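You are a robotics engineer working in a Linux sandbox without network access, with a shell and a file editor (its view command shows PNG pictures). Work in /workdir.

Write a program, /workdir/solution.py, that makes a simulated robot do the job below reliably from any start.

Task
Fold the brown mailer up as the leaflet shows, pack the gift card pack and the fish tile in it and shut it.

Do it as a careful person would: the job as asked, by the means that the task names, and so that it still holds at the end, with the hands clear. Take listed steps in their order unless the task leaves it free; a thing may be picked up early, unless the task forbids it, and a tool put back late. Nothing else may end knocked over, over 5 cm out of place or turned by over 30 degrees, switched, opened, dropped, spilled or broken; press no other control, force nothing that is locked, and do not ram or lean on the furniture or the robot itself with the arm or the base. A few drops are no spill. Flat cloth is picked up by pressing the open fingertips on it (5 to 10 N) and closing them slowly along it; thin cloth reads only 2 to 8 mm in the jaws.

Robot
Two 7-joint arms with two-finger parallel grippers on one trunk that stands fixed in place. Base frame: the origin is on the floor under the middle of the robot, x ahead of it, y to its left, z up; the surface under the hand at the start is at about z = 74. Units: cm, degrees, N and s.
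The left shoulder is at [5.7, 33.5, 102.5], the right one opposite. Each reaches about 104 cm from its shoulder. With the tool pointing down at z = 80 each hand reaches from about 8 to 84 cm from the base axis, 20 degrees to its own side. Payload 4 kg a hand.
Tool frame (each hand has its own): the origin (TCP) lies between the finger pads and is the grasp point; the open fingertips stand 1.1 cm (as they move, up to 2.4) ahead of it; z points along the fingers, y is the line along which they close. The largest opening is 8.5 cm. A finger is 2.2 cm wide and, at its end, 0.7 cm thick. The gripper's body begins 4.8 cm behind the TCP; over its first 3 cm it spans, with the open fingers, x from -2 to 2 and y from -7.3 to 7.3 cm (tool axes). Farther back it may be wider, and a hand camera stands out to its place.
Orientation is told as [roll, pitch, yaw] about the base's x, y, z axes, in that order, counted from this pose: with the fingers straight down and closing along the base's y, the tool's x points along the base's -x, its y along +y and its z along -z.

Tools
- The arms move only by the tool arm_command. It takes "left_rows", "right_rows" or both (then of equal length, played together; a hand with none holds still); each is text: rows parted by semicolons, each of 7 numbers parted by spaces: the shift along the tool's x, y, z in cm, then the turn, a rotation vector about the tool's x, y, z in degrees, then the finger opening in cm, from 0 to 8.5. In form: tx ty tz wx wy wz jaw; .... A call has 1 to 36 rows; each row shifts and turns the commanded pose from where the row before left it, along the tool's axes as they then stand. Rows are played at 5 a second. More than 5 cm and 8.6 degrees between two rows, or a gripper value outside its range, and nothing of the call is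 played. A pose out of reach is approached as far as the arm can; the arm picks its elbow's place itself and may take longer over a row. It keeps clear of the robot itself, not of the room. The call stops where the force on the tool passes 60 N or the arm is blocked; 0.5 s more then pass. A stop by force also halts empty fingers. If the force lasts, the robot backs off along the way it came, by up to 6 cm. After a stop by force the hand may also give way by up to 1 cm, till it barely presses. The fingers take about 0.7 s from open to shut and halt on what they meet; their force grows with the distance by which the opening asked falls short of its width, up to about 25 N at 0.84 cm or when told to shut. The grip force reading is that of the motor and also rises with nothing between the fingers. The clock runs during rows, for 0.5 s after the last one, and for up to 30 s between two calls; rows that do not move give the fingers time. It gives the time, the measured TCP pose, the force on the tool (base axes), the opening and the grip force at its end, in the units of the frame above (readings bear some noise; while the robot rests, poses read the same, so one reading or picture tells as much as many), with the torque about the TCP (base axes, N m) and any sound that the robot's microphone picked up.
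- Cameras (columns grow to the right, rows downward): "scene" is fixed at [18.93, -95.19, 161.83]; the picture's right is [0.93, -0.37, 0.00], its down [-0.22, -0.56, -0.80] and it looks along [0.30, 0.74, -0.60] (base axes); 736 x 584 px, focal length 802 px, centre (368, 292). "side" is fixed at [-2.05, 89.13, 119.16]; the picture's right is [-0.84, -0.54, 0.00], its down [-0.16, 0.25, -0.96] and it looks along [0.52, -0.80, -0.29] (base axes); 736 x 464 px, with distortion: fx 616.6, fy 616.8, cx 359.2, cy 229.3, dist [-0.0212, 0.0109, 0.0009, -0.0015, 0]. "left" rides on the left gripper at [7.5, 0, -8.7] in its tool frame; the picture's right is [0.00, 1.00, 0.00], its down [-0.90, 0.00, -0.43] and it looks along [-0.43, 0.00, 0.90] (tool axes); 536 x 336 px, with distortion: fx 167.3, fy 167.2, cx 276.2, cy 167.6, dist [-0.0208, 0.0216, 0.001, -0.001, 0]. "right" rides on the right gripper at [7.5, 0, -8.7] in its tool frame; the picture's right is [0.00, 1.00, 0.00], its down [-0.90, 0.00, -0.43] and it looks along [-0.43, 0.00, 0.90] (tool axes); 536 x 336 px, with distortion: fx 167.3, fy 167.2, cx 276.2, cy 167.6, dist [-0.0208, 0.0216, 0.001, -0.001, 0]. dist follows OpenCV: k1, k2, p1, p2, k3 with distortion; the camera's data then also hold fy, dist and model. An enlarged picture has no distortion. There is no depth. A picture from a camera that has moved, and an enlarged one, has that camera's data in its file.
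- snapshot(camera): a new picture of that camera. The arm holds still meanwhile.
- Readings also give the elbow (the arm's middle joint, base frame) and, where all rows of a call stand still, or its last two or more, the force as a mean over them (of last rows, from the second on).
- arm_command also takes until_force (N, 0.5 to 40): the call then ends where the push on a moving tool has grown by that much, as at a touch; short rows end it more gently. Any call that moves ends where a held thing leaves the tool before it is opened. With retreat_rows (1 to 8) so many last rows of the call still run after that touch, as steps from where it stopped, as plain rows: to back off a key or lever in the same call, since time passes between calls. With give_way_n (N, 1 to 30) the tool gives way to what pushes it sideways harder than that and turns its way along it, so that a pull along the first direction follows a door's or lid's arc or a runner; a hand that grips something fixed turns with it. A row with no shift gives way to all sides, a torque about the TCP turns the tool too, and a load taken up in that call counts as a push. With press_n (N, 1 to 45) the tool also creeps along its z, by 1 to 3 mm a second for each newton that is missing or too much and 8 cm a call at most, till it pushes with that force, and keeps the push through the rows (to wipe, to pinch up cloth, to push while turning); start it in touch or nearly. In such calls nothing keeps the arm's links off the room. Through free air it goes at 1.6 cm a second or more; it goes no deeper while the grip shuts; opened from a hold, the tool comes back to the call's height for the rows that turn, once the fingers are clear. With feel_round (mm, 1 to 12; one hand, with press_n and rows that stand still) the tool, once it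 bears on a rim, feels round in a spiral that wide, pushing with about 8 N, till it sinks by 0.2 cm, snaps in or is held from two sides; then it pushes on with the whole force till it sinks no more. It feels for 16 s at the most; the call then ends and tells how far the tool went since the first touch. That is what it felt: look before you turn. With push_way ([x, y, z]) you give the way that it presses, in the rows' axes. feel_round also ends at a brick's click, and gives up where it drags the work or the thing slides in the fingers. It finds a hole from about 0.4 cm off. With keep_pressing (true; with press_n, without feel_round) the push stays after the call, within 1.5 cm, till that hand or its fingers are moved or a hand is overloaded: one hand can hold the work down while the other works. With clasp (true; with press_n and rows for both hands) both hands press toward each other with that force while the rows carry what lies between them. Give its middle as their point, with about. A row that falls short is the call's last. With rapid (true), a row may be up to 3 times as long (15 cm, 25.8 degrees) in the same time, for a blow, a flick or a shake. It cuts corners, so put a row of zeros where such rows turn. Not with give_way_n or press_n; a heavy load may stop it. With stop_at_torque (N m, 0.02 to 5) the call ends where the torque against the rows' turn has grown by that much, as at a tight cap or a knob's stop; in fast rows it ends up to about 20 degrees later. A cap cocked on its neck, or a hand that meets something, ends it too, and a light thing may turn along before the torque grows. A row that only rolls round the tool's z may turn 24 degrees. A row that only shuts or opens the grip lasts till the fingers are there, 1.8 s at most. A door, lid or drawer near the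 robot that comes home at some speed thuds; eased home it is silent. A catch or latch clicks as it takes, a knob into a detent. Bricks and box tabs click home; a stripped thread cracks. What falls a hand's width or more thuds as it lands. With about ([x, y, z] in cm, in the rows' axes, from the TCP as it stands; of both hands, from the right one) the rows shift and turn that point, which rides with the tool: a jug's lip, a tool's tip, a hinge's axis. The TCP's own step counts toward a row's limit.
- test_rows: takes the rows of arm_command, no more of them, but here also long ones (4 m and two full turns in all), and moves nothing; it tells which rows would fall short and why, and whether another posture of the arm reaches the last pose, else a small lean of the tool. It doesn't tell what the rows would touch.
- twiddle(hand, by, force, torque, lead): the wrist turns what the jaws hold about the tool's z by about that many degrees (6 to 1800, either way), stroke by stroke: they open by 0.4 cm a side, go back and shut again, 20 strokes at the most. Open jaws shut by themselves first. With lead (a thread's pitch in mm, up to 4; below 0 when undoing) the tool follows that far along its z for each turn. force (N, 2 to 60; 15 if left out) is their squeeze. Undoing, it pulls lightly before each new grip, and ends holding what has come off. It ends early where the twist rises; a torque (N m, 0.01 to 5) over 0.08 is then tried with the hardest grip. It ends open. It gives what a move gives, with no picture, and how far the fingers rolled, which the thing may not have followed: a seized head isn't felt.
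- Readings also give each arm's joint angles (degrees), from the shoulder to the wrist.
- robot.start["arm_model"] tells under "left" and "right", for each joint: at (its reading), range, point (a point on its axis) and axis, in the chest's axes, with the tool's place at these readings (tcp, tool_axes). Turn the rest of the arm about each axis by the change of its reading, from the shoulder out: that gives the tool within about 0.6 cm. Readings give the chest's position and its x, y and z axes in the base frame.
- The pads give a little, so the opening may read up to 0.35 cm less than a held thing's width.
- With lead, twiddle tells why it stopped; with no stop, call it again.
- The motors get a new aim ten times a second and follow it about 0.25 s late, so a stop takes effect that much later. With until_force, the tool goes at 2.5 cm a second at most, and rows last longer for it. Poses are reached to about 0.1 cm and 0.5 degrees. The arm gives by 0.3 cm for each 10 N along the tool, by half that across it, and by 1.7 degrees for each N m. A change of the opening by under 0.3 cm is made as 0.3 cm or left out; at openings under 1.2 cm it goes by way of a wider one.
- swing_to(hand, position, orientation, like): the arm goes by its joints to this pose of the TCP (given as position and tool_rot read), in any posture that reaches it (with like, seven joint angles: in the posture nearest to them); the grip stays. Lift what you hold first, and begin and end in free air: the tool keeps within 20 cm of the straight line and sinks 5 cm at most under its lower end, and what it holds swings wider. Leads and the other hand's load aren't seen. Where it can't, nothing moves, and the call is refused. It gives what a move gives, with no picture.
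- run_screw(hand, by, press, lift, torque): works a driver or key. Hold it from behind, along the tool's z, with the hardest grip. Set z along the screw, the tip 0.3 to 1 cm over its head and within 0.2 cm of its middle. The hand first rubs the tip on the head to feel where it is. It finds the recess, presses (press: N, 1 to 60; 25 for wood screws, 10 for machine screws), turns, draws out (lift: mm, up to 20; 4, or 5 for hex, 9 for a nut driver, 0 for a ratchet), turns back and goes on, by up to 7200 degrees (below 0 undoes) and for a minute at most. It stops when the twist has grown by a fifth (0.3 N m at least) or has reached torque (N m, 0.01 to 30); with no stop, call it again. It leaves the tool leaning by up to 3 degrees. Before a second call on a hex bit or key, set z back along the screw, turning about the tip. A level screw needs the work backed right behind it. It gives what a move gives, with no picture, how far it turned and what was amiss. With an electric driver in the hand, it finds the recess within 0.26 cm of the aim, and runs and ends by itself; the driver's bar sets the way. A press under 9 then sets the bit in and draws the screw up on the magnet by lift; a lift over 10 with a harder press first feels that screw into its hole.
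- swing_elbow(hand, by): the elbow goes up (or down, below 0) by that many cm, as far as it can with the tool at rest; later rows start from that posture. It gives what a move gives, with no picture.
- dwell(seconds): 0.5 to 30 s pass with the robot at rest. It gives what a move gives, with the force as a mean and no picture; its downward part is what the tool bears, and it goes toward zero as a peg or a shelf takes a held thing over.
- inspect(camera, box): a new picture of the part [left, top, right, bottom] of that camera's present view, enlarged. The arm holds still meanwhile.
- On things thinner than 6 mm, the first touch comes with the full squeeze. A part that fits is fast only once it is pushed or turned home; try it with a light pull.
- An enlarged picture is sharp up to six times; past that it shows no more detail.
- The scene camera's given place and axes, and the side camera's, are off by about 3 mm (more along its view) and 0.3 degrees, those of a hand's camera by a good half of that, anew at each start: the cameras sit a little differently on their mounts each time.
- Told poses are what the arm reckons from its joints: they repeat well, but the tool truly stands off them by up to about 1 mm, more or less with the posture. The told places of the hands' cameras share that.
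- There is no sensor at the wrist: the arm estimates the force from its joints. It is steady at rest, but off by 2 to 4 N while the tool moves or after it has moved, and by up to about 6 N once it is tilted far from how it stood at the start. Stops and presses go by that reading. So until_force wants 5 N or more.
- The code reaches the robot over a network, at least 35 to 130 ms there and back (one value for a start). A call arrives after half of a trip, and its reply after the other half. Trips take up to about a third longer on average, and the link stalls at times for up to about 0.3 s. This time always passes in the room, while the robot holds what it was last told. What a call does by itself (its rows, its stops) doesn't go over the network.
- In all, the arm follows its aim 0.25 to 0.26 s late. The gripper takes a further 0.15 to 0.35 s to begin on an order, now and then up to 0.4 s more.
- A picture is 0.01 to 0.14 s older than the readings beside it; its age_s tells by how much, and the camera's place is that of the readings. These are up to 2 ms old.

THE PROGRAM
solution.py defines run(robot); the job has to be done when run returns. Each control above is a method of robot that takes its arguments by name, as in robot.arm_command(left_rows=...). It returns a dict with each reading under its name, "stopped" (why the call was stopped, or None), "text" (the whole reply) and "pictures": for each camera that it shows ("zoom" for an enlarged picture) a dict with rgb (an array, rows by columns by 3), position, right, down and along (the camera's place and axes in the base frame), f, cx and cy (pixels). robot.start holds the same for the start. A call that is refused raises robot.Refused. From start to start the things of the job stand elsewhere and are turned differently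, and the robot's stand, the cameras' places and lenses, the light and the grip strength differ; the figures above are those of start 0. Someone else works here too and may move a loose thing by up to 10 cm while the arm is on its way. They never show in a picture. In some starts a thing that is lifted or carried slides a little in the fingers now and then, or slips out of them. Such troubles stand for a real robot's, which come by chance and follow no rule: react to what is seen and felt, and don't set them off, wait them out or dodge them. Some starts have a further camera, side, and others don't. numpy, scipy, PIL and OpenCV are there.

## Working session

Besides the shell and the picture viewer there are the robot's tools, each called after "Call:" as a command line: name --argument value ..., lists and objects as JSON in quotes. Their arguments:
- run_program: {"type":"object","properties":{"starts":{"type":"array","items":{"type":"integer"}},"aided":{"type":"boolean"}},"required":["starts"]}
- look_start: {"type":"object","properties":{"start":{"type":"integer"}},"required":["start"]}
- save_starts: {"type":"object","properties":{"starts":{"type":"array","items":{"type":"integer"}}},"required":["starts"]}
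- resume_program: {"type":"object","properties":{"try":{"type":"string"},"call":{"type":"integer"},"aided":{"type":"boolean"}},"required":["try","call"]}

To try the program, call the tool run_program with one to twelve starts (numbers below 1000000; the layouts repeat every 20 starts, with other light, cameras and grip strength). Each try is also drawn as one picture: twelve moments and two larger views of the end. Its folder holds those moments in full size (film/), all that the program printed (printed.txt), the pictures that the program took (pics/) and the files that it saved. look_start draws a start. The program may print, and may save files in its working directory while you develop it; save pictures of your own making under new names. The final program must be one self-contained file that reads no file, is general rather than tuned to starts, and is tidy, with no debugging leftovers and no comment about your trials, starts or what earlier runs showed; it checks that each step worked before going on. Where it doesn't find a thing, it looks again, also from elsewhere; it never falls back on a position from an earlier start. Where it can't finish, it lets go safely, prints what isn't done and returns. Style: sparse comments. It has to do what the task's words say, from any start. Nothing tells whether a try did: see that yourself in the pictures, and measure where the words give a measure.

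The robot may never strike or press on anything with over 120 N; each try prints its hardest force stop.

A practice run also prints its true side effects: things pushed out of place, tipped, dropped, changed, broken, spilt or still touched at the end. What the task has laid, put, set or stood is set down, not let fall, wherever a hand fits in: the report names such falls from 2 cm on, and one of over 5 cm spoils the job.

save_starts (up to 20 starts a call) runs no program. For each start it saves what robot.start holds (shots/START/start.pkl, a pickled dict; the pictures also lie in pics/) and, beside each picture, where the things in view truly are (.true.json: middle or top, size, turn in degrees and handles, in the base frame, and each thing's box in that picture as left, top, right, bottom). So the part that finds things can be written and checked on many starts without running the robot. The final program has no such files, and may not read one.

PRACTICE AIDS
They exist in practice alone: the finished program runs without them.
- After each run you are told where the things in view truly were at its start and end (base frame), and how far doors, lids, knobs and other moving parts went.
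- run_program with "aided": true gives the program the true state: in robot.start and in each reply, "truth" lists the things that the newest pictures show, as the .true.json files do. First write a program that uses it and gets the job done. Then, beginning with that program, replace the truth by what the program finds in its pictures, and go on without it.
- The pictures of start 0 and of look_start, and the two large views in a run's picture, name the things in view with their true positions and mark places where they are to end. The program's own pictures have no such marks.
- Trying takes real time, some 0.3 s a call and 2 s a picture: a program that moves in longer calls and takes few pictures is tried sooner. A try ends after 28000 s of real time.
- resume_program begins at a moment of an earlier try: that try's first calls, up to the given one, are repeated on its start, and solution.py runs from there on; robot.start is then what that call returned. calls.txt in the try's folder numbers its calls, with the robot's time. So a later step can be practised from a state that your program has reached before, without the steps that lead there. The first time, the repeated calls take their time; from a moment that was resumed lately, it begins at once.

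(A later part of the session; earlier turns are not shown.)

```bash
cd /workdir && cat src/b_see.py
```

```text
def slab(outline, thickness):
    return np.array([(u, v, z, 1) for z in (0, thickness) for u, v in outline], float)


def mailer_panels():
    """name: (parent, point on the crease, way from the crease into the panel, corners), as it lies flat."""
    def both(*half):
        return [*half, *((-u, v) for u, v in half)]

    panels = {
        'base': (None, None, None, both((9.83, -6.15), (9.83, 6.15))),
        'front': ('base', (0, -6.15), (0, -1), both((9.5, -6.15), (9.5, -12.2))),
        'back': ('base', (0, 6.15), (0, 1), both((9.5, 6.15), (9.5, 12.23))),
        'lid': ('back', (0, 12.23), (0, 1), both((8.7, 12.23), (8.7, 24.2))),
        'tuck': ('lid', (0, 24.2), (0, 1), both((8.25, 24.2), (8.25, 27.3), (7.9, 28.5), (7.1, 29.3), (5.95, 29.6))),
    }
    for s in (-1, 1):
        def put(name, parent, crease, outline):
            panels[name, s] = (parent, (s * crease, 0), (s, 0), [(s * u, v) for u, v in outline])

        def band(u0, u1, v0, v1):
            return [(u0, -v0), (u0, v0), (u1, -v1), (u1, v1)]

        ear = [(9.5, 6.4), (15.2, 6.4), (15.2, 10.4), (12.7, 11.8), (9.5, 12.0)]
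        put('front ear', 'front', 9.5, [(u, -v) for u, v in ear])
        put('back ear', 'back', 9.5, ear)
        put('outer', 'base', 9.83, band(9.83, 15.94, 6.27, 6.27))
        put('ridge', ('outer', s), 15.94, band(15.94, 16.62, 6.27, 6.27))
        put('inner', ('ridge', s), 16.62, band(16.62, 22.55, 5.85, 5.55))
        put('wing', 'lid', 8.7, [(8.7, 12.3), (10.7, 12.9), (12.35, 14.1), (13.45, 15.7), (13.85, 17.5),
                                 (13.85, 21.6), (8.7, 23.3)])
    return {name: (*rest, slab(outline, 0.3)) for name, (*rest, outline) in panels.items()}


PANELS = mailer_panels()
HINGES = [name for name in PANELS if name != 'base']
ITEMS = {'gift card pack': (5.5, 8.8, 1.6), 'fish tile': (5.4, 6.8, 1.6)}


class Thing:
    """A shape with its state: x, y, yaw, the height z that it stands at, and any hinge angles."""

    def __init__(self, name, **state):
        self.name = name
        self.state = state

    def __getitem__(self, key):
        return self.state[key]

    def frame(self, state=None):
        state = state or self.state
        return Frame(state['x'], state['y'], state['yaw'], state['z'])

    def put(self, frame):
        self.state.update(x=frame.x, y=frame.y, yaw=frame.yaw)

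    def parts(self, state=None):
        """Corners of its convex parts in the base frame."""
        state = state or self.state
        frame = self.frame(state)
        root = np.column_stack([frame.rot, frame.origin])
        if self.name in ITEMS:
            w, l, h = ITEMS[self.name]
            return [slab([(a * w / 2, b * l / 2) for a in (-1, 1) for b in (-1, 1)], h) @ root.T]
        placed, parts = {}, []
        for name, (parent, crease, way, corners) in PANELS.items():
            place = placed.get(parent, root)
            if parent and state[name]:
                (c, s), (a, b), pivot = cs(state[name]), way, vec(*crease, 0.15)
                fold = np.eye(4)
                fold[:3, :3] = [[c * a * a + b * b, 0, -s * a], [0, c * b * b + a * a, -s * b], [s * a, s * b, c]]
                fold[:3, 3] = pivot - fold[:3, :3] @ pivot
                place = place @ fold
            placed[name] = place
            parts.append(corners @ place.T)
        return parts

    def corners(self, state=None):
        return np.vstack(self.parts(state))


class Camera:
    def __init__(self, place, rot, f, centre):
        self.place, self.rot, self.f, self.centre = place, rot, f, centre

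    def project(self, points):
        d = (points - self.place) @ self.rot.T
        return d[..., :2] / np.maximum(d[..., 2:], 0.5) * self.f + self.centre

    def shrunk(self, by):
        return Camera(self.place, self.rot, self.f / by, (self.centre + 0.5) / by - 0.5)

    def silhouette(self, parts, shape):
        mask = np.zeros(shape, np.uint8)
        points = (self.project(np.vstack(parts)) * 16).astype(np.int32)
        at = 0
        for part in parts:
            cv2.fillConvexPoly(mask, cv2.convexHull(points[at:at + len(part)]), 1, shift=4)
            at += len(part)
        return mask


class View(Camera):
    """A picture with its pixels sorted by colour, judged against the table's green in the same picture."""

    def __init__(self, picture, height):
        rot = np.array([picture[k] for k in ('right', 'down', 'along')])
        super().__init__(np.array(picture['position']), rot, picture['f'], vec(picture['cx'], picture['cy']) - 0.5)
        rgb = cv2.GaussianBlur(picture['rgb'].astype(np.float32), (0, 0), 0.8) + 4
        self.shape = rgb.shape[:2]
        light = rgb[..., 1]
        red, blue = np.log(rgb[..., 0] / light), np.log(rgb[..., 2] / light)
        greenish = (red < -0.09) & (blue < 0) & (light > 35)
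        if greenish.sum() > 2000:
            red0, blue0, light0 = (np.median(c[greenish]) for c in (red, blue, light))
        else:
            red0, blue0, light0 = -0.24, -0.21, 90
        red, blue, light = red - red0, blue - blue0, light / light0
        warm, off = 0.96 * red - 0.28 * blue, 0.28 * red + 0.96 * blue
        self.green = (warm < 0.17) & (np.abs(off) < 0.14) & (light > 0.25) & (light < 1.9)
        self.brown = (warm > 0.23) & (off < 0.14) & (off > -0.7) & (light > 0.42)
        # Blur spreads the bright card's hue over the table, so their border is drawn at half brightness.
        near = np.ones((7, 7), np.uint8)
        bright, dark = cv2.dilate(rgb[..., 0], near), cv2.erode(rgb[..., 0], near)
        border = (cv2.dilate(self.green.view(np.uint8), near) & cv2.dilate(self.brown.view(np.uint8), near)) > 0
        border &= (bright > 1.8 * dark) & (light > 0.42) & (off < 0.14) & (2 * rgb[..., 0] < bright + dark)
        self.green |= border
        self.brown &= ~border
        self.white = (off > 0.15) & (off < 0.45) & (np.abs(warm - 0.18) < 0.16) & (light > 1.3)
        self.marks = {'gift card pack': (red > 0.85) & (red + blue > 0.5) & (light > 0.3),
                      'fish tile': (blue - red > 0.35) & (blue > 0.4) & (light > 0.25)}
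        self.brown &= ~self.marks['gift card pack']
        self.lit = light > 1.2
        self.ground = self.on_plane(height)

    def on_plane(self, height):
        """Where the ray of each pixel meets a level plane, as x and y."""
        rows, cols = np.indices(self.shape, np.float32)
        rays = np.dstack([(cols - self.centre[0]) / self.f, (rows - self.centre[1]) / self.f, np.ones(self.shape)]) @ self.rot
        return self.place[:2] + rays[..., :2] * ((self.place[2] - height) / np.maximum(-rays[..., 2:], 1e-3))

    def evidence(self, name, table):
        """Above 0 where a pixel shows that thing, below 0 where it shows what lies behind."""
        over = table.at(table.open, self.ground)
        if name in ITEMS:
            telling = self.lit & ~self.green & ~self.brown | self.marks[name]
            return (over * (telling + 0.4 * self.brown) - self.green).astype(np.float32)
        behind = ~over & (self.ground[..., 0] > table.foot - 2)
        return (self.brown * (over + 0.3 * behind) - self.green - (self.white & behind)).astype(np.float32)


class Table:
    """A map of the table top, half a centimetre to the cell."""
    LOW, CELLS = vec(5, -90), (220, 360)

    def __init__(self, views, z):
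        self.z = z
        self.points = np.dstack([*(np.indices(self.CELLS) / 2 + self.LOW[:, None, None]), np.full(self.CELLS, z)])
        green = self.gather(views, [v.green for v in views]) > 0
        patches = self.patches(self.opened(green, 15) & (self.points[..., 0] < 92))
        self.top = self.hull(np.any([green & False, *(p for p in patches if self.points[p][:, 0].min() < 55)], axis=0))
        if self.top.sum() < 8000:
            raise Trouble('the table is not in view')
        self.edge = np.percentile(self.points[self.top][:, 0], 0.2)
        paper = self.opened((self.gather(views, [v.white for v in views]) > 0) & ~green & self.top, 5)
        sheets = self.patches(paper & (self.points[..., 0] > self.edge + 30), 300)
        self.leaflet = self.hull(sheets[0]) if sheets else paper & False
        self.foot = self.points[self.leaflet][:, 0].min() if self.leaflet.any() else self.edge + 48
        self.open = (self.room(self.top) > 0.7) & (self.room(~self.leaflet) > 1.2)
        beyond = self.leaflet.any(0) & (self.points[..., 0] > self.foot - 1)
        self.open &= ~beyond

    def gather(self, views, masks, z=0.0):
        """In how many of the pictures each cell, seen z above the table, lies in the mask."""
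        count = np.zeros(self.CELLS, int)
        for view, mask in zip(views, masks):
            at = view.project(self.points + Z * z).astype(np.float32)
            count += cv2.remap(mask.astype(np.uint8), at[..., 0], at[..., 1], cv2.INTER_NEAREST)
        return count

    def at(self, layer, points):
        cells = np.rint((np.asarray(points)[..., :2] - self.LOW) * 2).astype(int)
        return layer[np.clip(cells[..., 0], 0, self.CELLS[0] - 1), np.clip(cells[..., 1], 0, self.CELLS[1] - 1)]

    def cover(self, parts):
        mask = np.zeros(self.CELLS, np.uint8)
        for part in parts:
            cells = np.rint((np.asarray(part)[:, 1::-1] - self.LOW[::-1]) * 2).astype(np.int32)
            cv2.fillConvexPoly(mask, cv2.convexHull(cells), 1)
        return mask > 0

    def hull(self, mask):
        return self.cover([self.points[mask]]) if mask.any() else mask

    @staticmethod
    def room(mask):
        """Distance from each cell to the nearest one outside the mask."""
        return cv2.distanceTransform(mask.astype(np.uint8), cv2.DIST_L2, 5) / 2

    @staticmethod
    def opened(mask, size):
        return cv2.morphologyEx(mask.astype(np.uint8), cv2.MORPH_OPEN, np.ones((size, size), np.uint8)) > 0

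    @staticmethod
    def patches(mask, least=1):
        """The largest connected parts of a mask, by falling size."""
        _, labels, stats, _ = cv2.connectedComponentsWithStats(mask.astype(np.uint8))
        areas = stats[1:, cv2.CC_STAT_AREA]
        return [labels == i + 1 for i in np.argsort(-areas)[:5] if areas[i] >= least]


class Fit:
    """Fits the outline of a thing to pictures."""

    def __init__(self, thing, views, table, free=None):
        self.thing, self.views, self.table = thing, views, table
        self.free = free or {}
        self.expected = dict(thing.state)
        self.fine = [(view, view.evidence(thing.name, table)) for view in views]
        self.coarse = [(view.shrunk(3), cv2.resize(e, None, fx=1 / 3, fy=1 / 3, interpolation=cv2.INTER_AREA))
                       for view, e in self.fine]

    def score(self, state, layers):
        """Area in square cm on which outline and pictures agree, less a little for unexpected angles."""
        parts = self.thing.parts(state)
        total = 0.0
        for camera, evidence in layers:
            pixel = np.linalg.norm(camera.place - parts[0].mean(0)) / camera.f
            total += cv2.sumElems(cv2.copyTo(evidence, camera.silhouette(parts, evidence.shape)))[0] * pixel ** 2
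        return total - 0.03 * sum(abs(state[k] - self.expected[k]) for k in self.free)

    def climb(self, state, layers, sizes):
        moves = [{'x': 1}, {'y': 1}, {'yaw': 12 if self.thing.name in ITEMS else 3.5}, *({k: 8} for k in self.free)]
        moves += [{'x': a, 'y': b, 'yaw': c} for a, b, c in ((1, 1, 0), (1, -1, 0), (0, 1, 4), (0, 1, -4))]
        coupled = {'back': 8, 'lid': -12, 'tuck': 4}, {'lid': 4, 'tuck': -12}, {'x': 1, 'front': -9, 'back': 9, 'lid': -9}, {'x': 1, 'lid': 5}
        moves += [move for move in coupled if set(move) <= {'x', *self.free}]
        best = self.score(state, layers)
        for size in sizes:
            for _ in range(12):
                before = best
                for move in moves:
                    for sign in (size, -size):
                        trial = {**state, **{k: state[k] + sign * d for k, d in move.items()}}
                        if all(self.free[k][0] <= trial[k] <= self.free[k][1] for k in move if k in self.free):
                            score = self.score(trial, layers)
                            if score > best:
                                state, best = trial, score
                                break
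                if best == before:
                    break
        return best, state

    def refine(self, state):
        state = self.climb(state, self.coarse, (1.5, 0.6))[1]
        for key, (low, high) in self.free.items():
            trials = [state, *({**state, key: angle} for angle in np.arange(low, high + 1, 10))]
            state = max(trials, key=lambda trial: self.score(trial, self.coarse))
        state = self.climb(state, self.coarse, (1.0, 0.4))[1]
        return self.climb(state, self.fine, (0.3, 0.12, 0.05))[1]

    def search(self):
        """States to start from, wherever on the table the thing lies."""
        thing, table = self.thing, self.table
        if thing.name in ITEMS:
            seen = table.gather(self.views, [v.marks[thing.name] for v in self.views], 1.6) > 0
            blobs, span = table.patches(seen & table.open, 8), 180
        else:
            seen = table.gather(self.views, [v.brown for v in self.views]) > 0
            blobs, span = table.patches(table.opened(seen & table.open, 7), 400), 360
        for blob in blobs:
            middle = table.points[blob].mean(0)
            trials = []
            for yaw in range(0, span, 12):
                state = {**thing.state, 'x': 50.0, 'y': 0.0, 'yaw': float(wrap(yaw))}
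                shift = middle - table.points[table.cover(thing.parts(state))].mean(0)
                state.update(x=50 + shift[0], y=shift[1])
                trials.append((self.score(state, self.coarse), state))
            trials.sort(key=lambda trial: -trial[0])
            yield max((self.climb(state, self.coarse, (2, 0.8)) for _, state in trials[:5]), key=lambda t: t[0])[1]

    def misfit(self, state):
        """Share of the pixels along the outline that speak against it; 1 if too few of them tell anything."""
        parts = self.thing.parts(state)
        inside, outside = [], []
        for view, evidence in self.fine:
            pixel = np.linalg.norm(view.place - parts[0].mean(0)) / view.f
            mask = view.silhouette(parts, view.shape)
            for band, side, sign in ((inside, mask, 1), (outside, 1 - mask, -1)):
                depth = cv2.distanceTransform(side, cv2.DIST_L2, 3) * pixel
                band.append(sign * evidence[(depth > 0.3 + 1.5 * pixel) & (depth < 0.9 + 2.5 * pixel)])
        bands = [np.concatenate(band) for band in (inside, outside)]
        if any((band > 0.5).sum() <= 0.2 * band.size for band in bands):
            return 1.0
        told = np.concatenate(bands)
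        return (told < -0.5).sum() / (np.abs(told) > 0.5).sum()
```

```bash
cd /workdir && sed -n 1,420p src/c_job.py
```

```text
SURVEYS = [(42, 22, 38), (54, 26, 36), (36, 16, 42)]
FOLD, WALL, LID, TUCK = (-20, 130), (60, 100), (-70, 91), (0, 100)
PITCH = -15


def locked_angles(s):
    return {('outer', s): 89.6, ('ridge', s): 88, ('inner', s): 91, ('front ear', s): 89.5, ('back ear', s): 89.5, 'front': 89.5, 'back': 90}


class Job:
    def __init__(self, robot):
        self.robot = robot
        self.arms = Arms(robot)
        self.go = self.arms.go
        self.z = 74.0
        self.table = None
        self.box = Thing('mailer', x=45.0, y=0.0, yaw=-90.0, z=self.z)
        self.box.state.update(dict.fromkeys(HINGES, 0.0))
        self.items = {name: Thing(name, x=45.0, y=0.0, yaw=0.0, z=self.z) for name in ITEMS}
        self.slots = {}
        self.locked = set()
        self.doubted = None
        self.mounts = {}
        for hand in HANDS:
            picture, (place, rot) = robot.start['pictures'][hand], self.arms.pose(hand)
            self.mounts[hand] = ((np.array(picture['position']) - place) @ rot,
                                 np.array([picture[k] for k in ('right', 'down', 'along')]) @ rot,
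                                 picture['f'], vec(picture['cx'], picture['cy']), vec(*picture['rgb'].shape[1::-1]))

    # Seeing

    def view(self, hand, points=None):
        """A picture by a hand's camera, enlarged around the points."""
        offset, turn, f, centre, size = self.mounts[hand]
        low, high = vec(0, 0), size
        if points is not None:
            place, rot = self.arms.pose(hand)
            at = Camera(place + rot @ offset, turn @ rot.T, f, centre).project(points)
            at = np.clip(at, 0, size)
            half = size / 2 * np.clip(((np.ptp(at, axis=0) + 50) / size).max(), 0.25, 1)
            middle = np.clip((at.min(0) + at.max(0)) / 2, half, size - half)
            low, high = middle - half, middle + half
        reply = self.robot.inspect(camera=hand, box=[int(round(n)) for n in (*low, *high)])
        return View(reply['pictures']['zoom'], self.z)

    def hover(self, x, y, apart, height):
        """Takes the hands, pointing down, to both sides of a place in free air."""
        arms = self.arms
        ways = {hand: (vec(x, y - SIDE[hand] * apart, self.z + height), DOWN, 0) for hand in HANDS}
        arrived = arms.attempt(ways)
        twisted = [hand for hand in HANDS if not arrived or arms.is_twisted(hand)]
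        if twisted:
            arms.attempt({hand: (vec(*arms.tip(hand)[:2], self.z + 38), None, 0) for hand in HANDS})
            for hand in twisted:
                arms.untwist(hand, vec(44, -SIDE[hand] * 26, self.z + 40))
        if twisted or any(np.linalg.norm(arms.tip(hand) - ways[hand][0]) > 0.3 for hand in HANDS):
            arms.sync()
            self.go(ways, step=4)

    def survey(self, which):
        x, apart, height = SURVEYS[which]
        self.hover(x, 0, apart, height)
        return [self.view(hand) for hand in HANDS]

    def fit(self, thing, views, free=None, search=False):
        """Brings the thing's state up to date, if the pictures bear one out."""
        fit = Fit(thing, views, self.table, free)
        for state in map(fit.refine, chain([thing.state], fit.search() if search else [])):
            if fit.misfit(state) < 0.12:
                thing.state = state
                return True
        return False

    def find(self, thing, free=None):
        for which in range(len(SURVEYS)):
            if self.fit(thing, self.survey(which), free, search=True):
                return
        raise Unfinished('the %s is not to be seen' % thing.name)

    def stand_by(self):
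        self.hover(np.clip(self.box['x'] + 4, 40, 56), np.clip(self.box['y'], -12, 12), 20, 28)

    def look(self, free=None):
        """Measures the mailer's place and, unless a side's lock fixes them, the hinges in `free`."""
        free = {hinge: span for hinge, span in (free or {}).items() if not any(hinge in locked_angles(s) for s in self.locked)}
        for _ in range(2):
            before = self.box.frame()
            self.stand_by()
            if not self.fit(self.box, [self.view(hand, self.box.corners()) for hand in HANDS], free):
                self.find(self.box, free)
            if self.box.frame().near(before, 3, 10):
                return

    def look_across(self, free):
        """Measures again from low on both sides, where a lid that stands ajar shows."""
        self.look(free)
        f = self.box.frame()
        self.go({hand: (f(s * 22, 3, 14), f.lean(s * 25, 0, -f.U), 0) for hand, s in SIDE.items()}, step=3)
        self.fit(self.box, [self.view(hand, self.box.corners()) for hand in HANDS], free)
        self.stand_by()

    def is_in_place(self, which=HANDS):
        """A last look from close by. A doubt is not raised twice about the same place."""
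        f = self.box.frame()
        if self.doubted and f.near(self.doubted, 0.5, 2):
            return True
        if Fit(self.box, [self.view(hand, self.box.corners()) for hand in which], self.table).misfit(self.box.state) < 0.2:
            return True
        self.doubted = f
        return False

    def confirm(self):
        if not self.is_in_place():
            raise Trouble('the mailer seems to have been moved')

    def start(self):
        views = self.survey(0) + self.survey(1)
        self.table = Table(views, self.z)
        for thing in (self.box, *self.items.values()):
            if not self.fit(thing, views, search=True):
                self.find(thing)
        self.feel_table()
        self.table = Table(views, self.z)

    def feel_table(self):
        table = self.table
        things = [thing.corners() for thing in (self.box, *self.items.values())]
        room = table.room(table.open & ~table.cover(things))
        reach = np.linalg.norm(table.points - vec(48, -22, self.z), axis=2)
        spot = table.points.reshape(-1, 3)[np.argmax(np.minimum(room, 7) - 0.1 * reach)]
        hand = 'right' if spot[1] < 10 else 'left'
        self.go({hand: [(spot + Z * 20, DOWN, 0), (spot + Z * 2, DOWN, 0)]}, step=4)
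        if not self.go({hand: (spot - Z * 2, DOWN, 0)}, step=0.15, may_stop=True, until_force=6):
            raise Unfinished('the table is not at the height expected')
        self.z = self.arms.tip(hand)[2]
        self.go({hand: (spot + Z * 28, DOWN, 0)}, step=4)
        for thing in (self.box, *self.items.values()):
            thing.state['z'] = self.z

    # Where the mailer lies for each part of the work

    def laid_out(self, y=2, yaw=-90):
        """Midway between the robot and the leaflet."""
        reach = self.flat_at(Frame(0, y, yaw, self.z))[:, 0]
        return Frame(min(max(self.table.edge + 21.5, 18 - reach.min()), self.table.foot - 1.6 - reach.max()), y, yaw, self.z)

    def drawn_in(self):
        return Frame(max(self.table.edge + 8, min(39, self.table.foot - 36.5)), -6, -100, self.z)

    def middle(self):
        return Frame(max(42.5, self.table.edge + 12), 0, -90, self.z)

    def flat_at(self, frame):
        return self.box.corners({**self.box.state, **dict.fromkeys(HINGES, 0), 'x': frame.x, 'y': frame.y, 'yaw': frame.yaw})

    def route(self):
        """Frames that take the flat blank to where it is laid out, clear of the leaflet."""
        first, last = self.box.frame(), self.laid_out()
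        turn = int(abs(wrap(last.yaw - first.yaw)) / 4) + 2
        turning = [self.laid_out(f.y, f.yaw) for f in (first.toward(last, share) for share in np.linspace(0, 1, turn))]
        slide = int(abs(turning[0].x - first.x))
        return [first.toward(turning[0], i / (slide + 1)) for i in range(slide + 1)] + turning

    # The two things to be packed

    def in_the_way(self):
        drawn, middle = self.drawn_in(), self.middle()
        zones = [self.flat_at(f) for f in (*self.route(), drawn)]
        zones.append([drawn(u, v, 0) for u in (0, 25) for v in (4, 20)])
        zones.append([middle(u, v, 0) for u in (-26, 26) for v in (-10, 10)])
        return self.table.cover(zones)

    def hand_for(self, item):
        return 'left' if item['y'] > self.box['y'] else 'right'

    def grip_yaw(self, item):
        """Of the two ways to grip a thing across its width, the one within the wrist's range."""
        hand = self.hand_for(item)
        x, y, _ = item.frame().origin - SHOULDER[hand]
        middle = np.degrees(np.arctan2(y, x)) - SIDE[hand] * 68
        return middle + wrap(item['yaw'] + 90 - middle, 180)

    def is_clear(self, item):
        return self.table.at(self.table.room(~self.in_the_way()), item.corners()).min() > 1

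    def bulges(self, item, pitch):
        return item.frame().origin + BULGES @ rpy(0, pitch, self.grip_yaw(item)).T

    def gap(self, item, pitch, at=None):
        """How much room the mailer, where it stands or at another frame, leaves for a grip at this pitch."""
        f = self.box.frame()
        mailer, hand = f.local(self.box.corners()), (at or f).local(self.bulges(item, pitch))
        return np.linalg.norm(hand - np.clip(hand, mailer.min(0), mailer.max(0)), axis=1).min() - 2.5

    def leeway(self, item, pitch):
        """The least room that the arm's reach, the mailer and the leaflet leave for a grip at this pitch."""
        reach = wrist_range(self.hand_for(item), item.frame()(0, 0, 3), rpy(0, pitch, self.grip_yaw(item)))
        leaflet = self.table.at(self.table.room(~self.table.leaflet), self.bulges(item, pitch)[:3]).min() - 1
        return min(reach - 29, 70.5 - reach, self.gap(item, pitch), leaflet)

    def make_room(self, item):
        """Draws the mailer aside from a thing that lies too close by."""
        f, middle, s = self.box.frame(), self.middle(), SIDE[self.hand_for(item)]
        if self.gap(item, PITCH) < 0:
            goals = [Frame(middle.x, s * y, middle.yaw, self.z) for y in (0, 4, 8, 12) if y > s * f.y + 2.5]
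            if goals:
                self.place(max(goals, key=lambda goal: min(self.gap(item, PITCH, goal), 2)))

    def take_up(self, item, pitches):
        """Grips a thing across its width and lifts it just off the table. Returns the hand, its pitch and its yaw."""
        arms = self.arms
        for _ in range(4):
            f, hand, yaw = item.frame(), self.hand_for(item), self.grip_yaw(item)
            pitch = max(pitches, key=lambda p: min(self.leeway(item, p), 0.5))
            if self.gap(item, pitch) < -1.5:
                raise Trouble('the %s lies too close to the mailer' % item.name)
            rot, halfway = rpy(0, pitch, yaw), vec(*(arms.tip(hand) + f.origin)[:2] / 2, self.z + 26)
            self.go({hand: [(within_reach(hand, tip, r), r, 7.4)
                            for tip, r in ((halfway, rpy(0, 0, yaw / 2)), (f(0, 0, 16), rot), (f(0, 0, 6), rot))]}, step=4)
            if self.fit(item, [self.view(hand, item.corners())]) and item.frame().near(f, 1.5, 12):
                f = item.frame()
                yaw += wrap(f.yaw + 90 - yaw, 180)
                rot = rpy(0, pitch, yaw)
                self.go({hand: (f(0, 0, 2.8), rot, 7.4)}, step=1.2)
                blocked = self.go({hand: (f(0, 0, 0.7), rot, 7.4)}, step=0.5, may_stop=True, until_force=7)
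                if not blocked and self.fit(item, [self.view(hand, item.corners())]) and item.frame().near(f, 0.8, 8):
                    arms.jaws(hand, ITEMS[item.name][0] + 0.3)
                    arms.jaws(hand, ITEMS[item.name][0] - 0.9)
                    self.carry(hand, item, (f(0, 0, 1.8), rot, None), 0.6)
                    return hand, pitch, yaw
            self.go({hand: (within_reach(hand, f(0, 0, 12), rot), rot, 7.4)}, step=3)
            self.look_at(item, hand)
        raise Trouble('the %s does not lie still' % item.name)

    def carry(self, hand, item, way, step=2.5):
        if self.go({hand: way}, step=step, may_stop=True) or abs(self.arms.opening(hand) - ITEMS[item.name][0]) > 0.5:
            raise Trouble('the %s is not in the fingers' % item.name)

    def under(self, hand):
        closing = self.arms.pose(hand)[1][:, 1]
        return Frame(*self.arms.tip(hand)[:2], np.degrees(np.arctan2(closing[1], closing[0])), self.z)

    def held_at(self, hand, item):
        """Measures a thing that is held just above the table. Returns its frame, or None."""
        held = Thing(item.name, z=self.z + 1.1)
        held.put(self.under(hand))
        return held.frame() if self.fit(held, [self.view(hand, held.corners())]) else None

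    def set_down(self, hand, item):
        item.put(self.under(hand))
        self.go({hand: (item.frame()(0, 0, 0.7), None, None)}, step=0.4, may_stop=True, until_force=8)
        self.arms.jaws(hand, 7.4)
        self.go({hand: (item.frame()(0, 0, 12), None, 7.4)}, step=3)

    def park(self, item):
        hand, pitch, _ = self.take_up(item, (0, 20, -20))
        table, rot = self.table, rpy(0, pitch, -SIDE[hand] * 30)
        others = [other.corners() for other in self.items.values() if other is not item]
        reach = [np.linalg.norm(table.points - 33.4 * r[:, 2] - SHOULDER[hand], axis=2) for r in (rot, rpy(0, PITCH, -SIDE[hand] * 30))]
        room = np.minimum.reduce([table.room(~self.in_the_way()) - 5.5, table.room(table.top) - 5, table.room(~table.leaflet) - 9,
                                  table.room(~table.cover(others)) - 7, np.minimum(*reach) - 30.5, 66 - np.maximum(*reach)])
        way = np.linalg.norm(table.points - item.frame().origin, axis=2)
        spot = table.points.reshape(-1, 3)[np.argmax(np.minimum(room, 1) * 20 - way)]
        self.carry(hand, item, (spot + Z * 1.8, rot, None))
        self.set_down(hand, item)

    def look_at(self, item, hand):
        found = self.fit(item, [self.view(hand)], search=True)
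        self.go({hand: (within_reach(hand, vec(*self.arms.tip(hand)[:2], self.z + 26), DOWN), None, None)}, step=4)
        if not found:
            self.find(item)

    def pack(self, item):
        self.make_room(item)
        self.set_aside(item, lambda: self.leeway(item, PITCH) > 0)
        hand, _, yaw = self.take_up(item, (PITCH,))
        f, s = self.box.frame(), SIDE[hand]
        slot = -s if s in self.slots.values() else s
        u, v, _ = f.local(item.frame().origin)
        level = rpy(0, PITCH, f.yaw + 90)
        rot, beside = turned(f.V * -slot * 10) @ level, (f(s * 21, -1, 1.8), level, None)
        self.carry(hand, item, [(f(s * max(s * u, 26), v - np.clip(v - 10, 0, 4), 1.8), None, None),
                                (f(s * max((s * u + 21) / 2, 26), max(v / 2, 1), 1.8), rpy(0, PITCH, yaw / 2), None), beside])
        held = self.held_at(hand, item)
        slid = f.local(held.origin)[1] + 1 if held else 9
        if abs(slid) > 1.5 or not self.is_in_place([hands(s)[1]]):
            self.set_down(hand, item)
            raise Trouble('the %s or the mailer has shifted' % item.name)
        over = [(f(s * 17, -1, 8.5), rot, None), (f(slot * 2, -0.4 - slid, 8.8), rot, None)]
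        self.carry(hand, item, [*over, (f(slot * 2.4, -slid, 7.5), rot, None)])
        if self.go({hand: [(f(slot * 3.7, -slid, z), rot, None) for z in (2.6, 1.57)]}, step=0.5, may_stop=True, until_force=8):
            if self.arms.tip(hand)[2] > self.z + 3.8:
                self.carry(hand, item, [*over[::-1], beside])
                self.set_down(hand, item)
                raise Trouble('the %s did not go in' % item.name)
        self.arms.jaws(hand, 6.2)
        self.go({hand: [(f(slot * 2.5, -0.5, 5), rot, 6.2), (f(slot * 2, -3, 14), rot, 6.2), (f(s * 20, -4, 20), DOWN, 0)]})

    def look_inside(self, item):
        """Notes the side of the mailer on which the thing lies in it, or else finds it on the table."""
        self.look()
        f, views = self.box.frame(), []

        def shows(view, mask, least):
            seen = (view.on_plane(self.z + 1.9)[mask] - f.origin[:2]) @ f.rot[:2, :2]
            seen = seen[(np.abs(seen) < (9.3, 6.3)).all(1)]
            if len(seen) * ((view.place[2] - self.z) / view.f) ** 2 > least:
                self.slots[item.name] = 1 if np.median(seen[:, 0]) > 0 else -1
            return item.name in self.slots

        for hand, s in SIDE.items():
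            self.go({hand: (f(s * 9, 2, 27), DOWN, 0)}, step=4)
            views.append(self.view(hand, self.box.corners()))
            self.stand_by()
            if shows(views[-1], views[-1].marks[item.name], 4):
                return
        # A thing that has slipped may lie face down, and then it shows plain white.
        if not self.fit(item, self.survey(0), search=True) and not any(shows(view, view.white, 22) for view in views):
            self.find(item)

    # Folding

    def shove(self):
        """Slides the flat blank between two fingertips set in opposite notches of its outline."""
        frames, table = self.route(), self.table
        room = table.room(table.top)

        def tip(f, notch, gap, z=0.0):
            su, sv, pitch = notch
            U, V, rot = f.U * su, f.V * sv, rpy(0, pitch, 0)
            return f(su * 15.2, sv * 6.27, z - 0.02 * pitch) + U * (girth(rot, U) + gap) + V * (girth(rot, V) + gap), rot, 0

        def merit(notches):
            count, apart = 0, 99
            for f in frames:
                tips = {hand: tip(f, notches[hand], 0.7)[:2] for hand in HANDS}
                across = tips['left'][0][1] - tips['right'][0][1]
                if across < -8 or not all(27 < wrist_range(hand, *tips[hand]) < 70 for hand in HANDS):
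                    break
                count, apart = count + 1, min(apart, across)
            on_table = count > 1 and all(table.at(room, tip(f, notch, 0.2)[0]) > 0 for f in frames[:count] for notch in notches.values())
            return count > 3, on_table, notches['left'][2] + notches['right'][2], count, apart

        notches = max(({'left': (su, sv, left), 'right': (-su, -sv, right)} for su in (-1, 1) for sv in (-1, 1)
                       for left, right in ((0, 0), (-9, 0), (0, -9))), key=merit)
        _, on_table, _, count, _ = merit(notches)
        if count < 2:
            raise Unfinished('the blank is out of reach')
        first, last, level = frames[0], frames[count - 1], -0.12 if on_table else 0.08
        self.go({hand: [tip(first, notches[hand], 1, z) for z in (10, 6)] for hand in HANDS}, step=4)
        self.confirm()
        self.go({hand: [tip(first, notches[hand], 1, z) for z in (1, level)] for hand in HANDS}, step=1)
        self.go({hand: [tip(f, notches[hand], 0.25, level) for f in frames[:count]] for hand in HANDS}, step=0.8)
        self.box.put(last)
        self.go({hand: [tip(last, notches[hand], 0.8, z) for z in (level, 3, 10)] for hand in HANDS}, step=3)

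    def turn_up(self, hand, crease, out, length, closing, jaw=4.5, depth=2.0):
        """Lifts a flat panel by rubbing one fingertip up its free edge, then scoops it upright and pinches it."""
        def at(r, z, lean=7, opening=jaw):
            c, s = cs(lean)
            return pad(crease + out * r + Z * z, axes(-(Z * c + out * s), closing), opening, out)

        self.go({hand: [at(length + 0.9, 6), at(length + 0.9, 1.5)]})
        self.go({hand: at(length + 0.9, -0.15)}, step=0.5)
        self.go({hand: at(length - 1.1, -0.1)}, step=0.25)
        arc = [(length - 1.1 - 0.003 * angle, *cs(angle)) for angle in range(3, 58, 3)]
        self.go({hand: [at(r * c + 0.15 * s, 0.15 + r * s - 0.15 * c) for r, c, s in arc]})
        self.arms.wait(2)
        self.go({hand: [at(length * 0.75 + 0.5, length * 0.6), at(length + 0.6, 2.5, 10), at(length + 0.6, 0.7, 14)]}, step=1)
        self.go({hand: [at(2.5, 1, 14), at(1, 1.6, 10), at(0.2, depth + 0.1, 0), at(0.3, depth + 0.1, 0, 0.7)]}, step=0.6)
        self.go({hand: (crease + Z * (depth + 0.15), None, None)})
        self.arms.pinch(hand)

    def fold_front(self):
        f = self.box.frame()
        lean = f.lean(-45, 15, -f.U)

        def grip(f, angle, r=2.0, jaw=0):
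            c, s = cs(angle)
            return f(2.5, -6.15 - r * c, 0.15 + r * s), f.lean(0, angle - 90, f.V), jaw

        self.go({'left': [(f(-10, 2, 18), lean, 0), (f(0, 2, 8), lean, 0)],
                 'right': [(f(14, -10, 18), f.lean(0, 0, f.V), 4.5), (f(2.5, -11, 8), f.lean(0, 0, f.V), 4.5)]}, step=3)
        self.confirm()
        self.arms.hold_down('left', f(0, 2, 0), lean, 34)
        self.turn_up('right', f(2.5, -6.15, 0), -f.V, 6.05, f.V)
        self.go({'left': [(f(-3, 2, 4), lean, 0), (f(-24, 4, 20), DOWN, 0)]}, step=3)
        goal = self.drawn_in()
        self.go({'right': [grip(f.toward(goal, share), 90) for share in np.linspace(0, 1, 6)]}, step=1.5)
        self.box.put(goal)
        self.go({'right': [grip(goal, angle) for angle in np.linspace(90, 146, 13)]})
        self.arms.wait(5)
        self.go({'right': [grip(goal, angle) for angle in np.linspace(146, 90, 8)]})
        self.box.state.update({'front': 85, ('front ear', -1): -6, ('front ear', 1): -6})
        self.go({'right': [grip(goal, 90, 2, 3), grip(goal, 90, 12, 3), (goal(16, -2, 22), DOWN, 0)]})

    def fold_back(self):
        """Raises lid and back wall together by the tuck flap, then creases the back wall from behind."""
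        arms, f = self.arms, self.box.frame()
        U, V = f.U, f.V
        on_lid, on_base = f.lean(-25, -32, -U * 0.8 + V * 0.6), f.lean(-10, -27, -U)

        def behind(lean, side=10):
            return f.lean(side, lean, V)

        def flap(angle, r=2.0, jaw=0):
            (c, s), tilt = cs(angle), max(90, angle + 5)
            return f(0, 6.15 + 18.05 * c + r * cs(tilt)[0], 0.15 + 18.05 * s + r * cs(tilt)[1]), behind(90 - tilt, 0), jaw

        def wall(angle):
            c, s = cs(angle)
            return f(0, 6.15 + 4.6 * c, 0.15 + 4.6 * s), behind(48), 0

        self.go({'right': [(f(12, 16, 18), behind(0, 0), 4.5), (f(0, 27, 8), behind(5, 0), 4.5)],
                 'left': [(f(-6, 8, 18), on_lid, 0), (f(0, 14, 8), on_lid, 0)]}, step=3)
        self.confirm()
        arms.hold_down('left', f(0, 14, 0), on_lid, 34)
        self.turn_up('right', f(0, 24.2, 0), V, 5.4, V)
        self.go({'left': [(f(0, 14, 5), on_lid, 0), (f(0, 6, 12), on_base, 0), (f(0, -0.3, 12), on_base, 0)]})
        arms.hold_down('left', f(0, -0.3, 0), on_base, 34)
```

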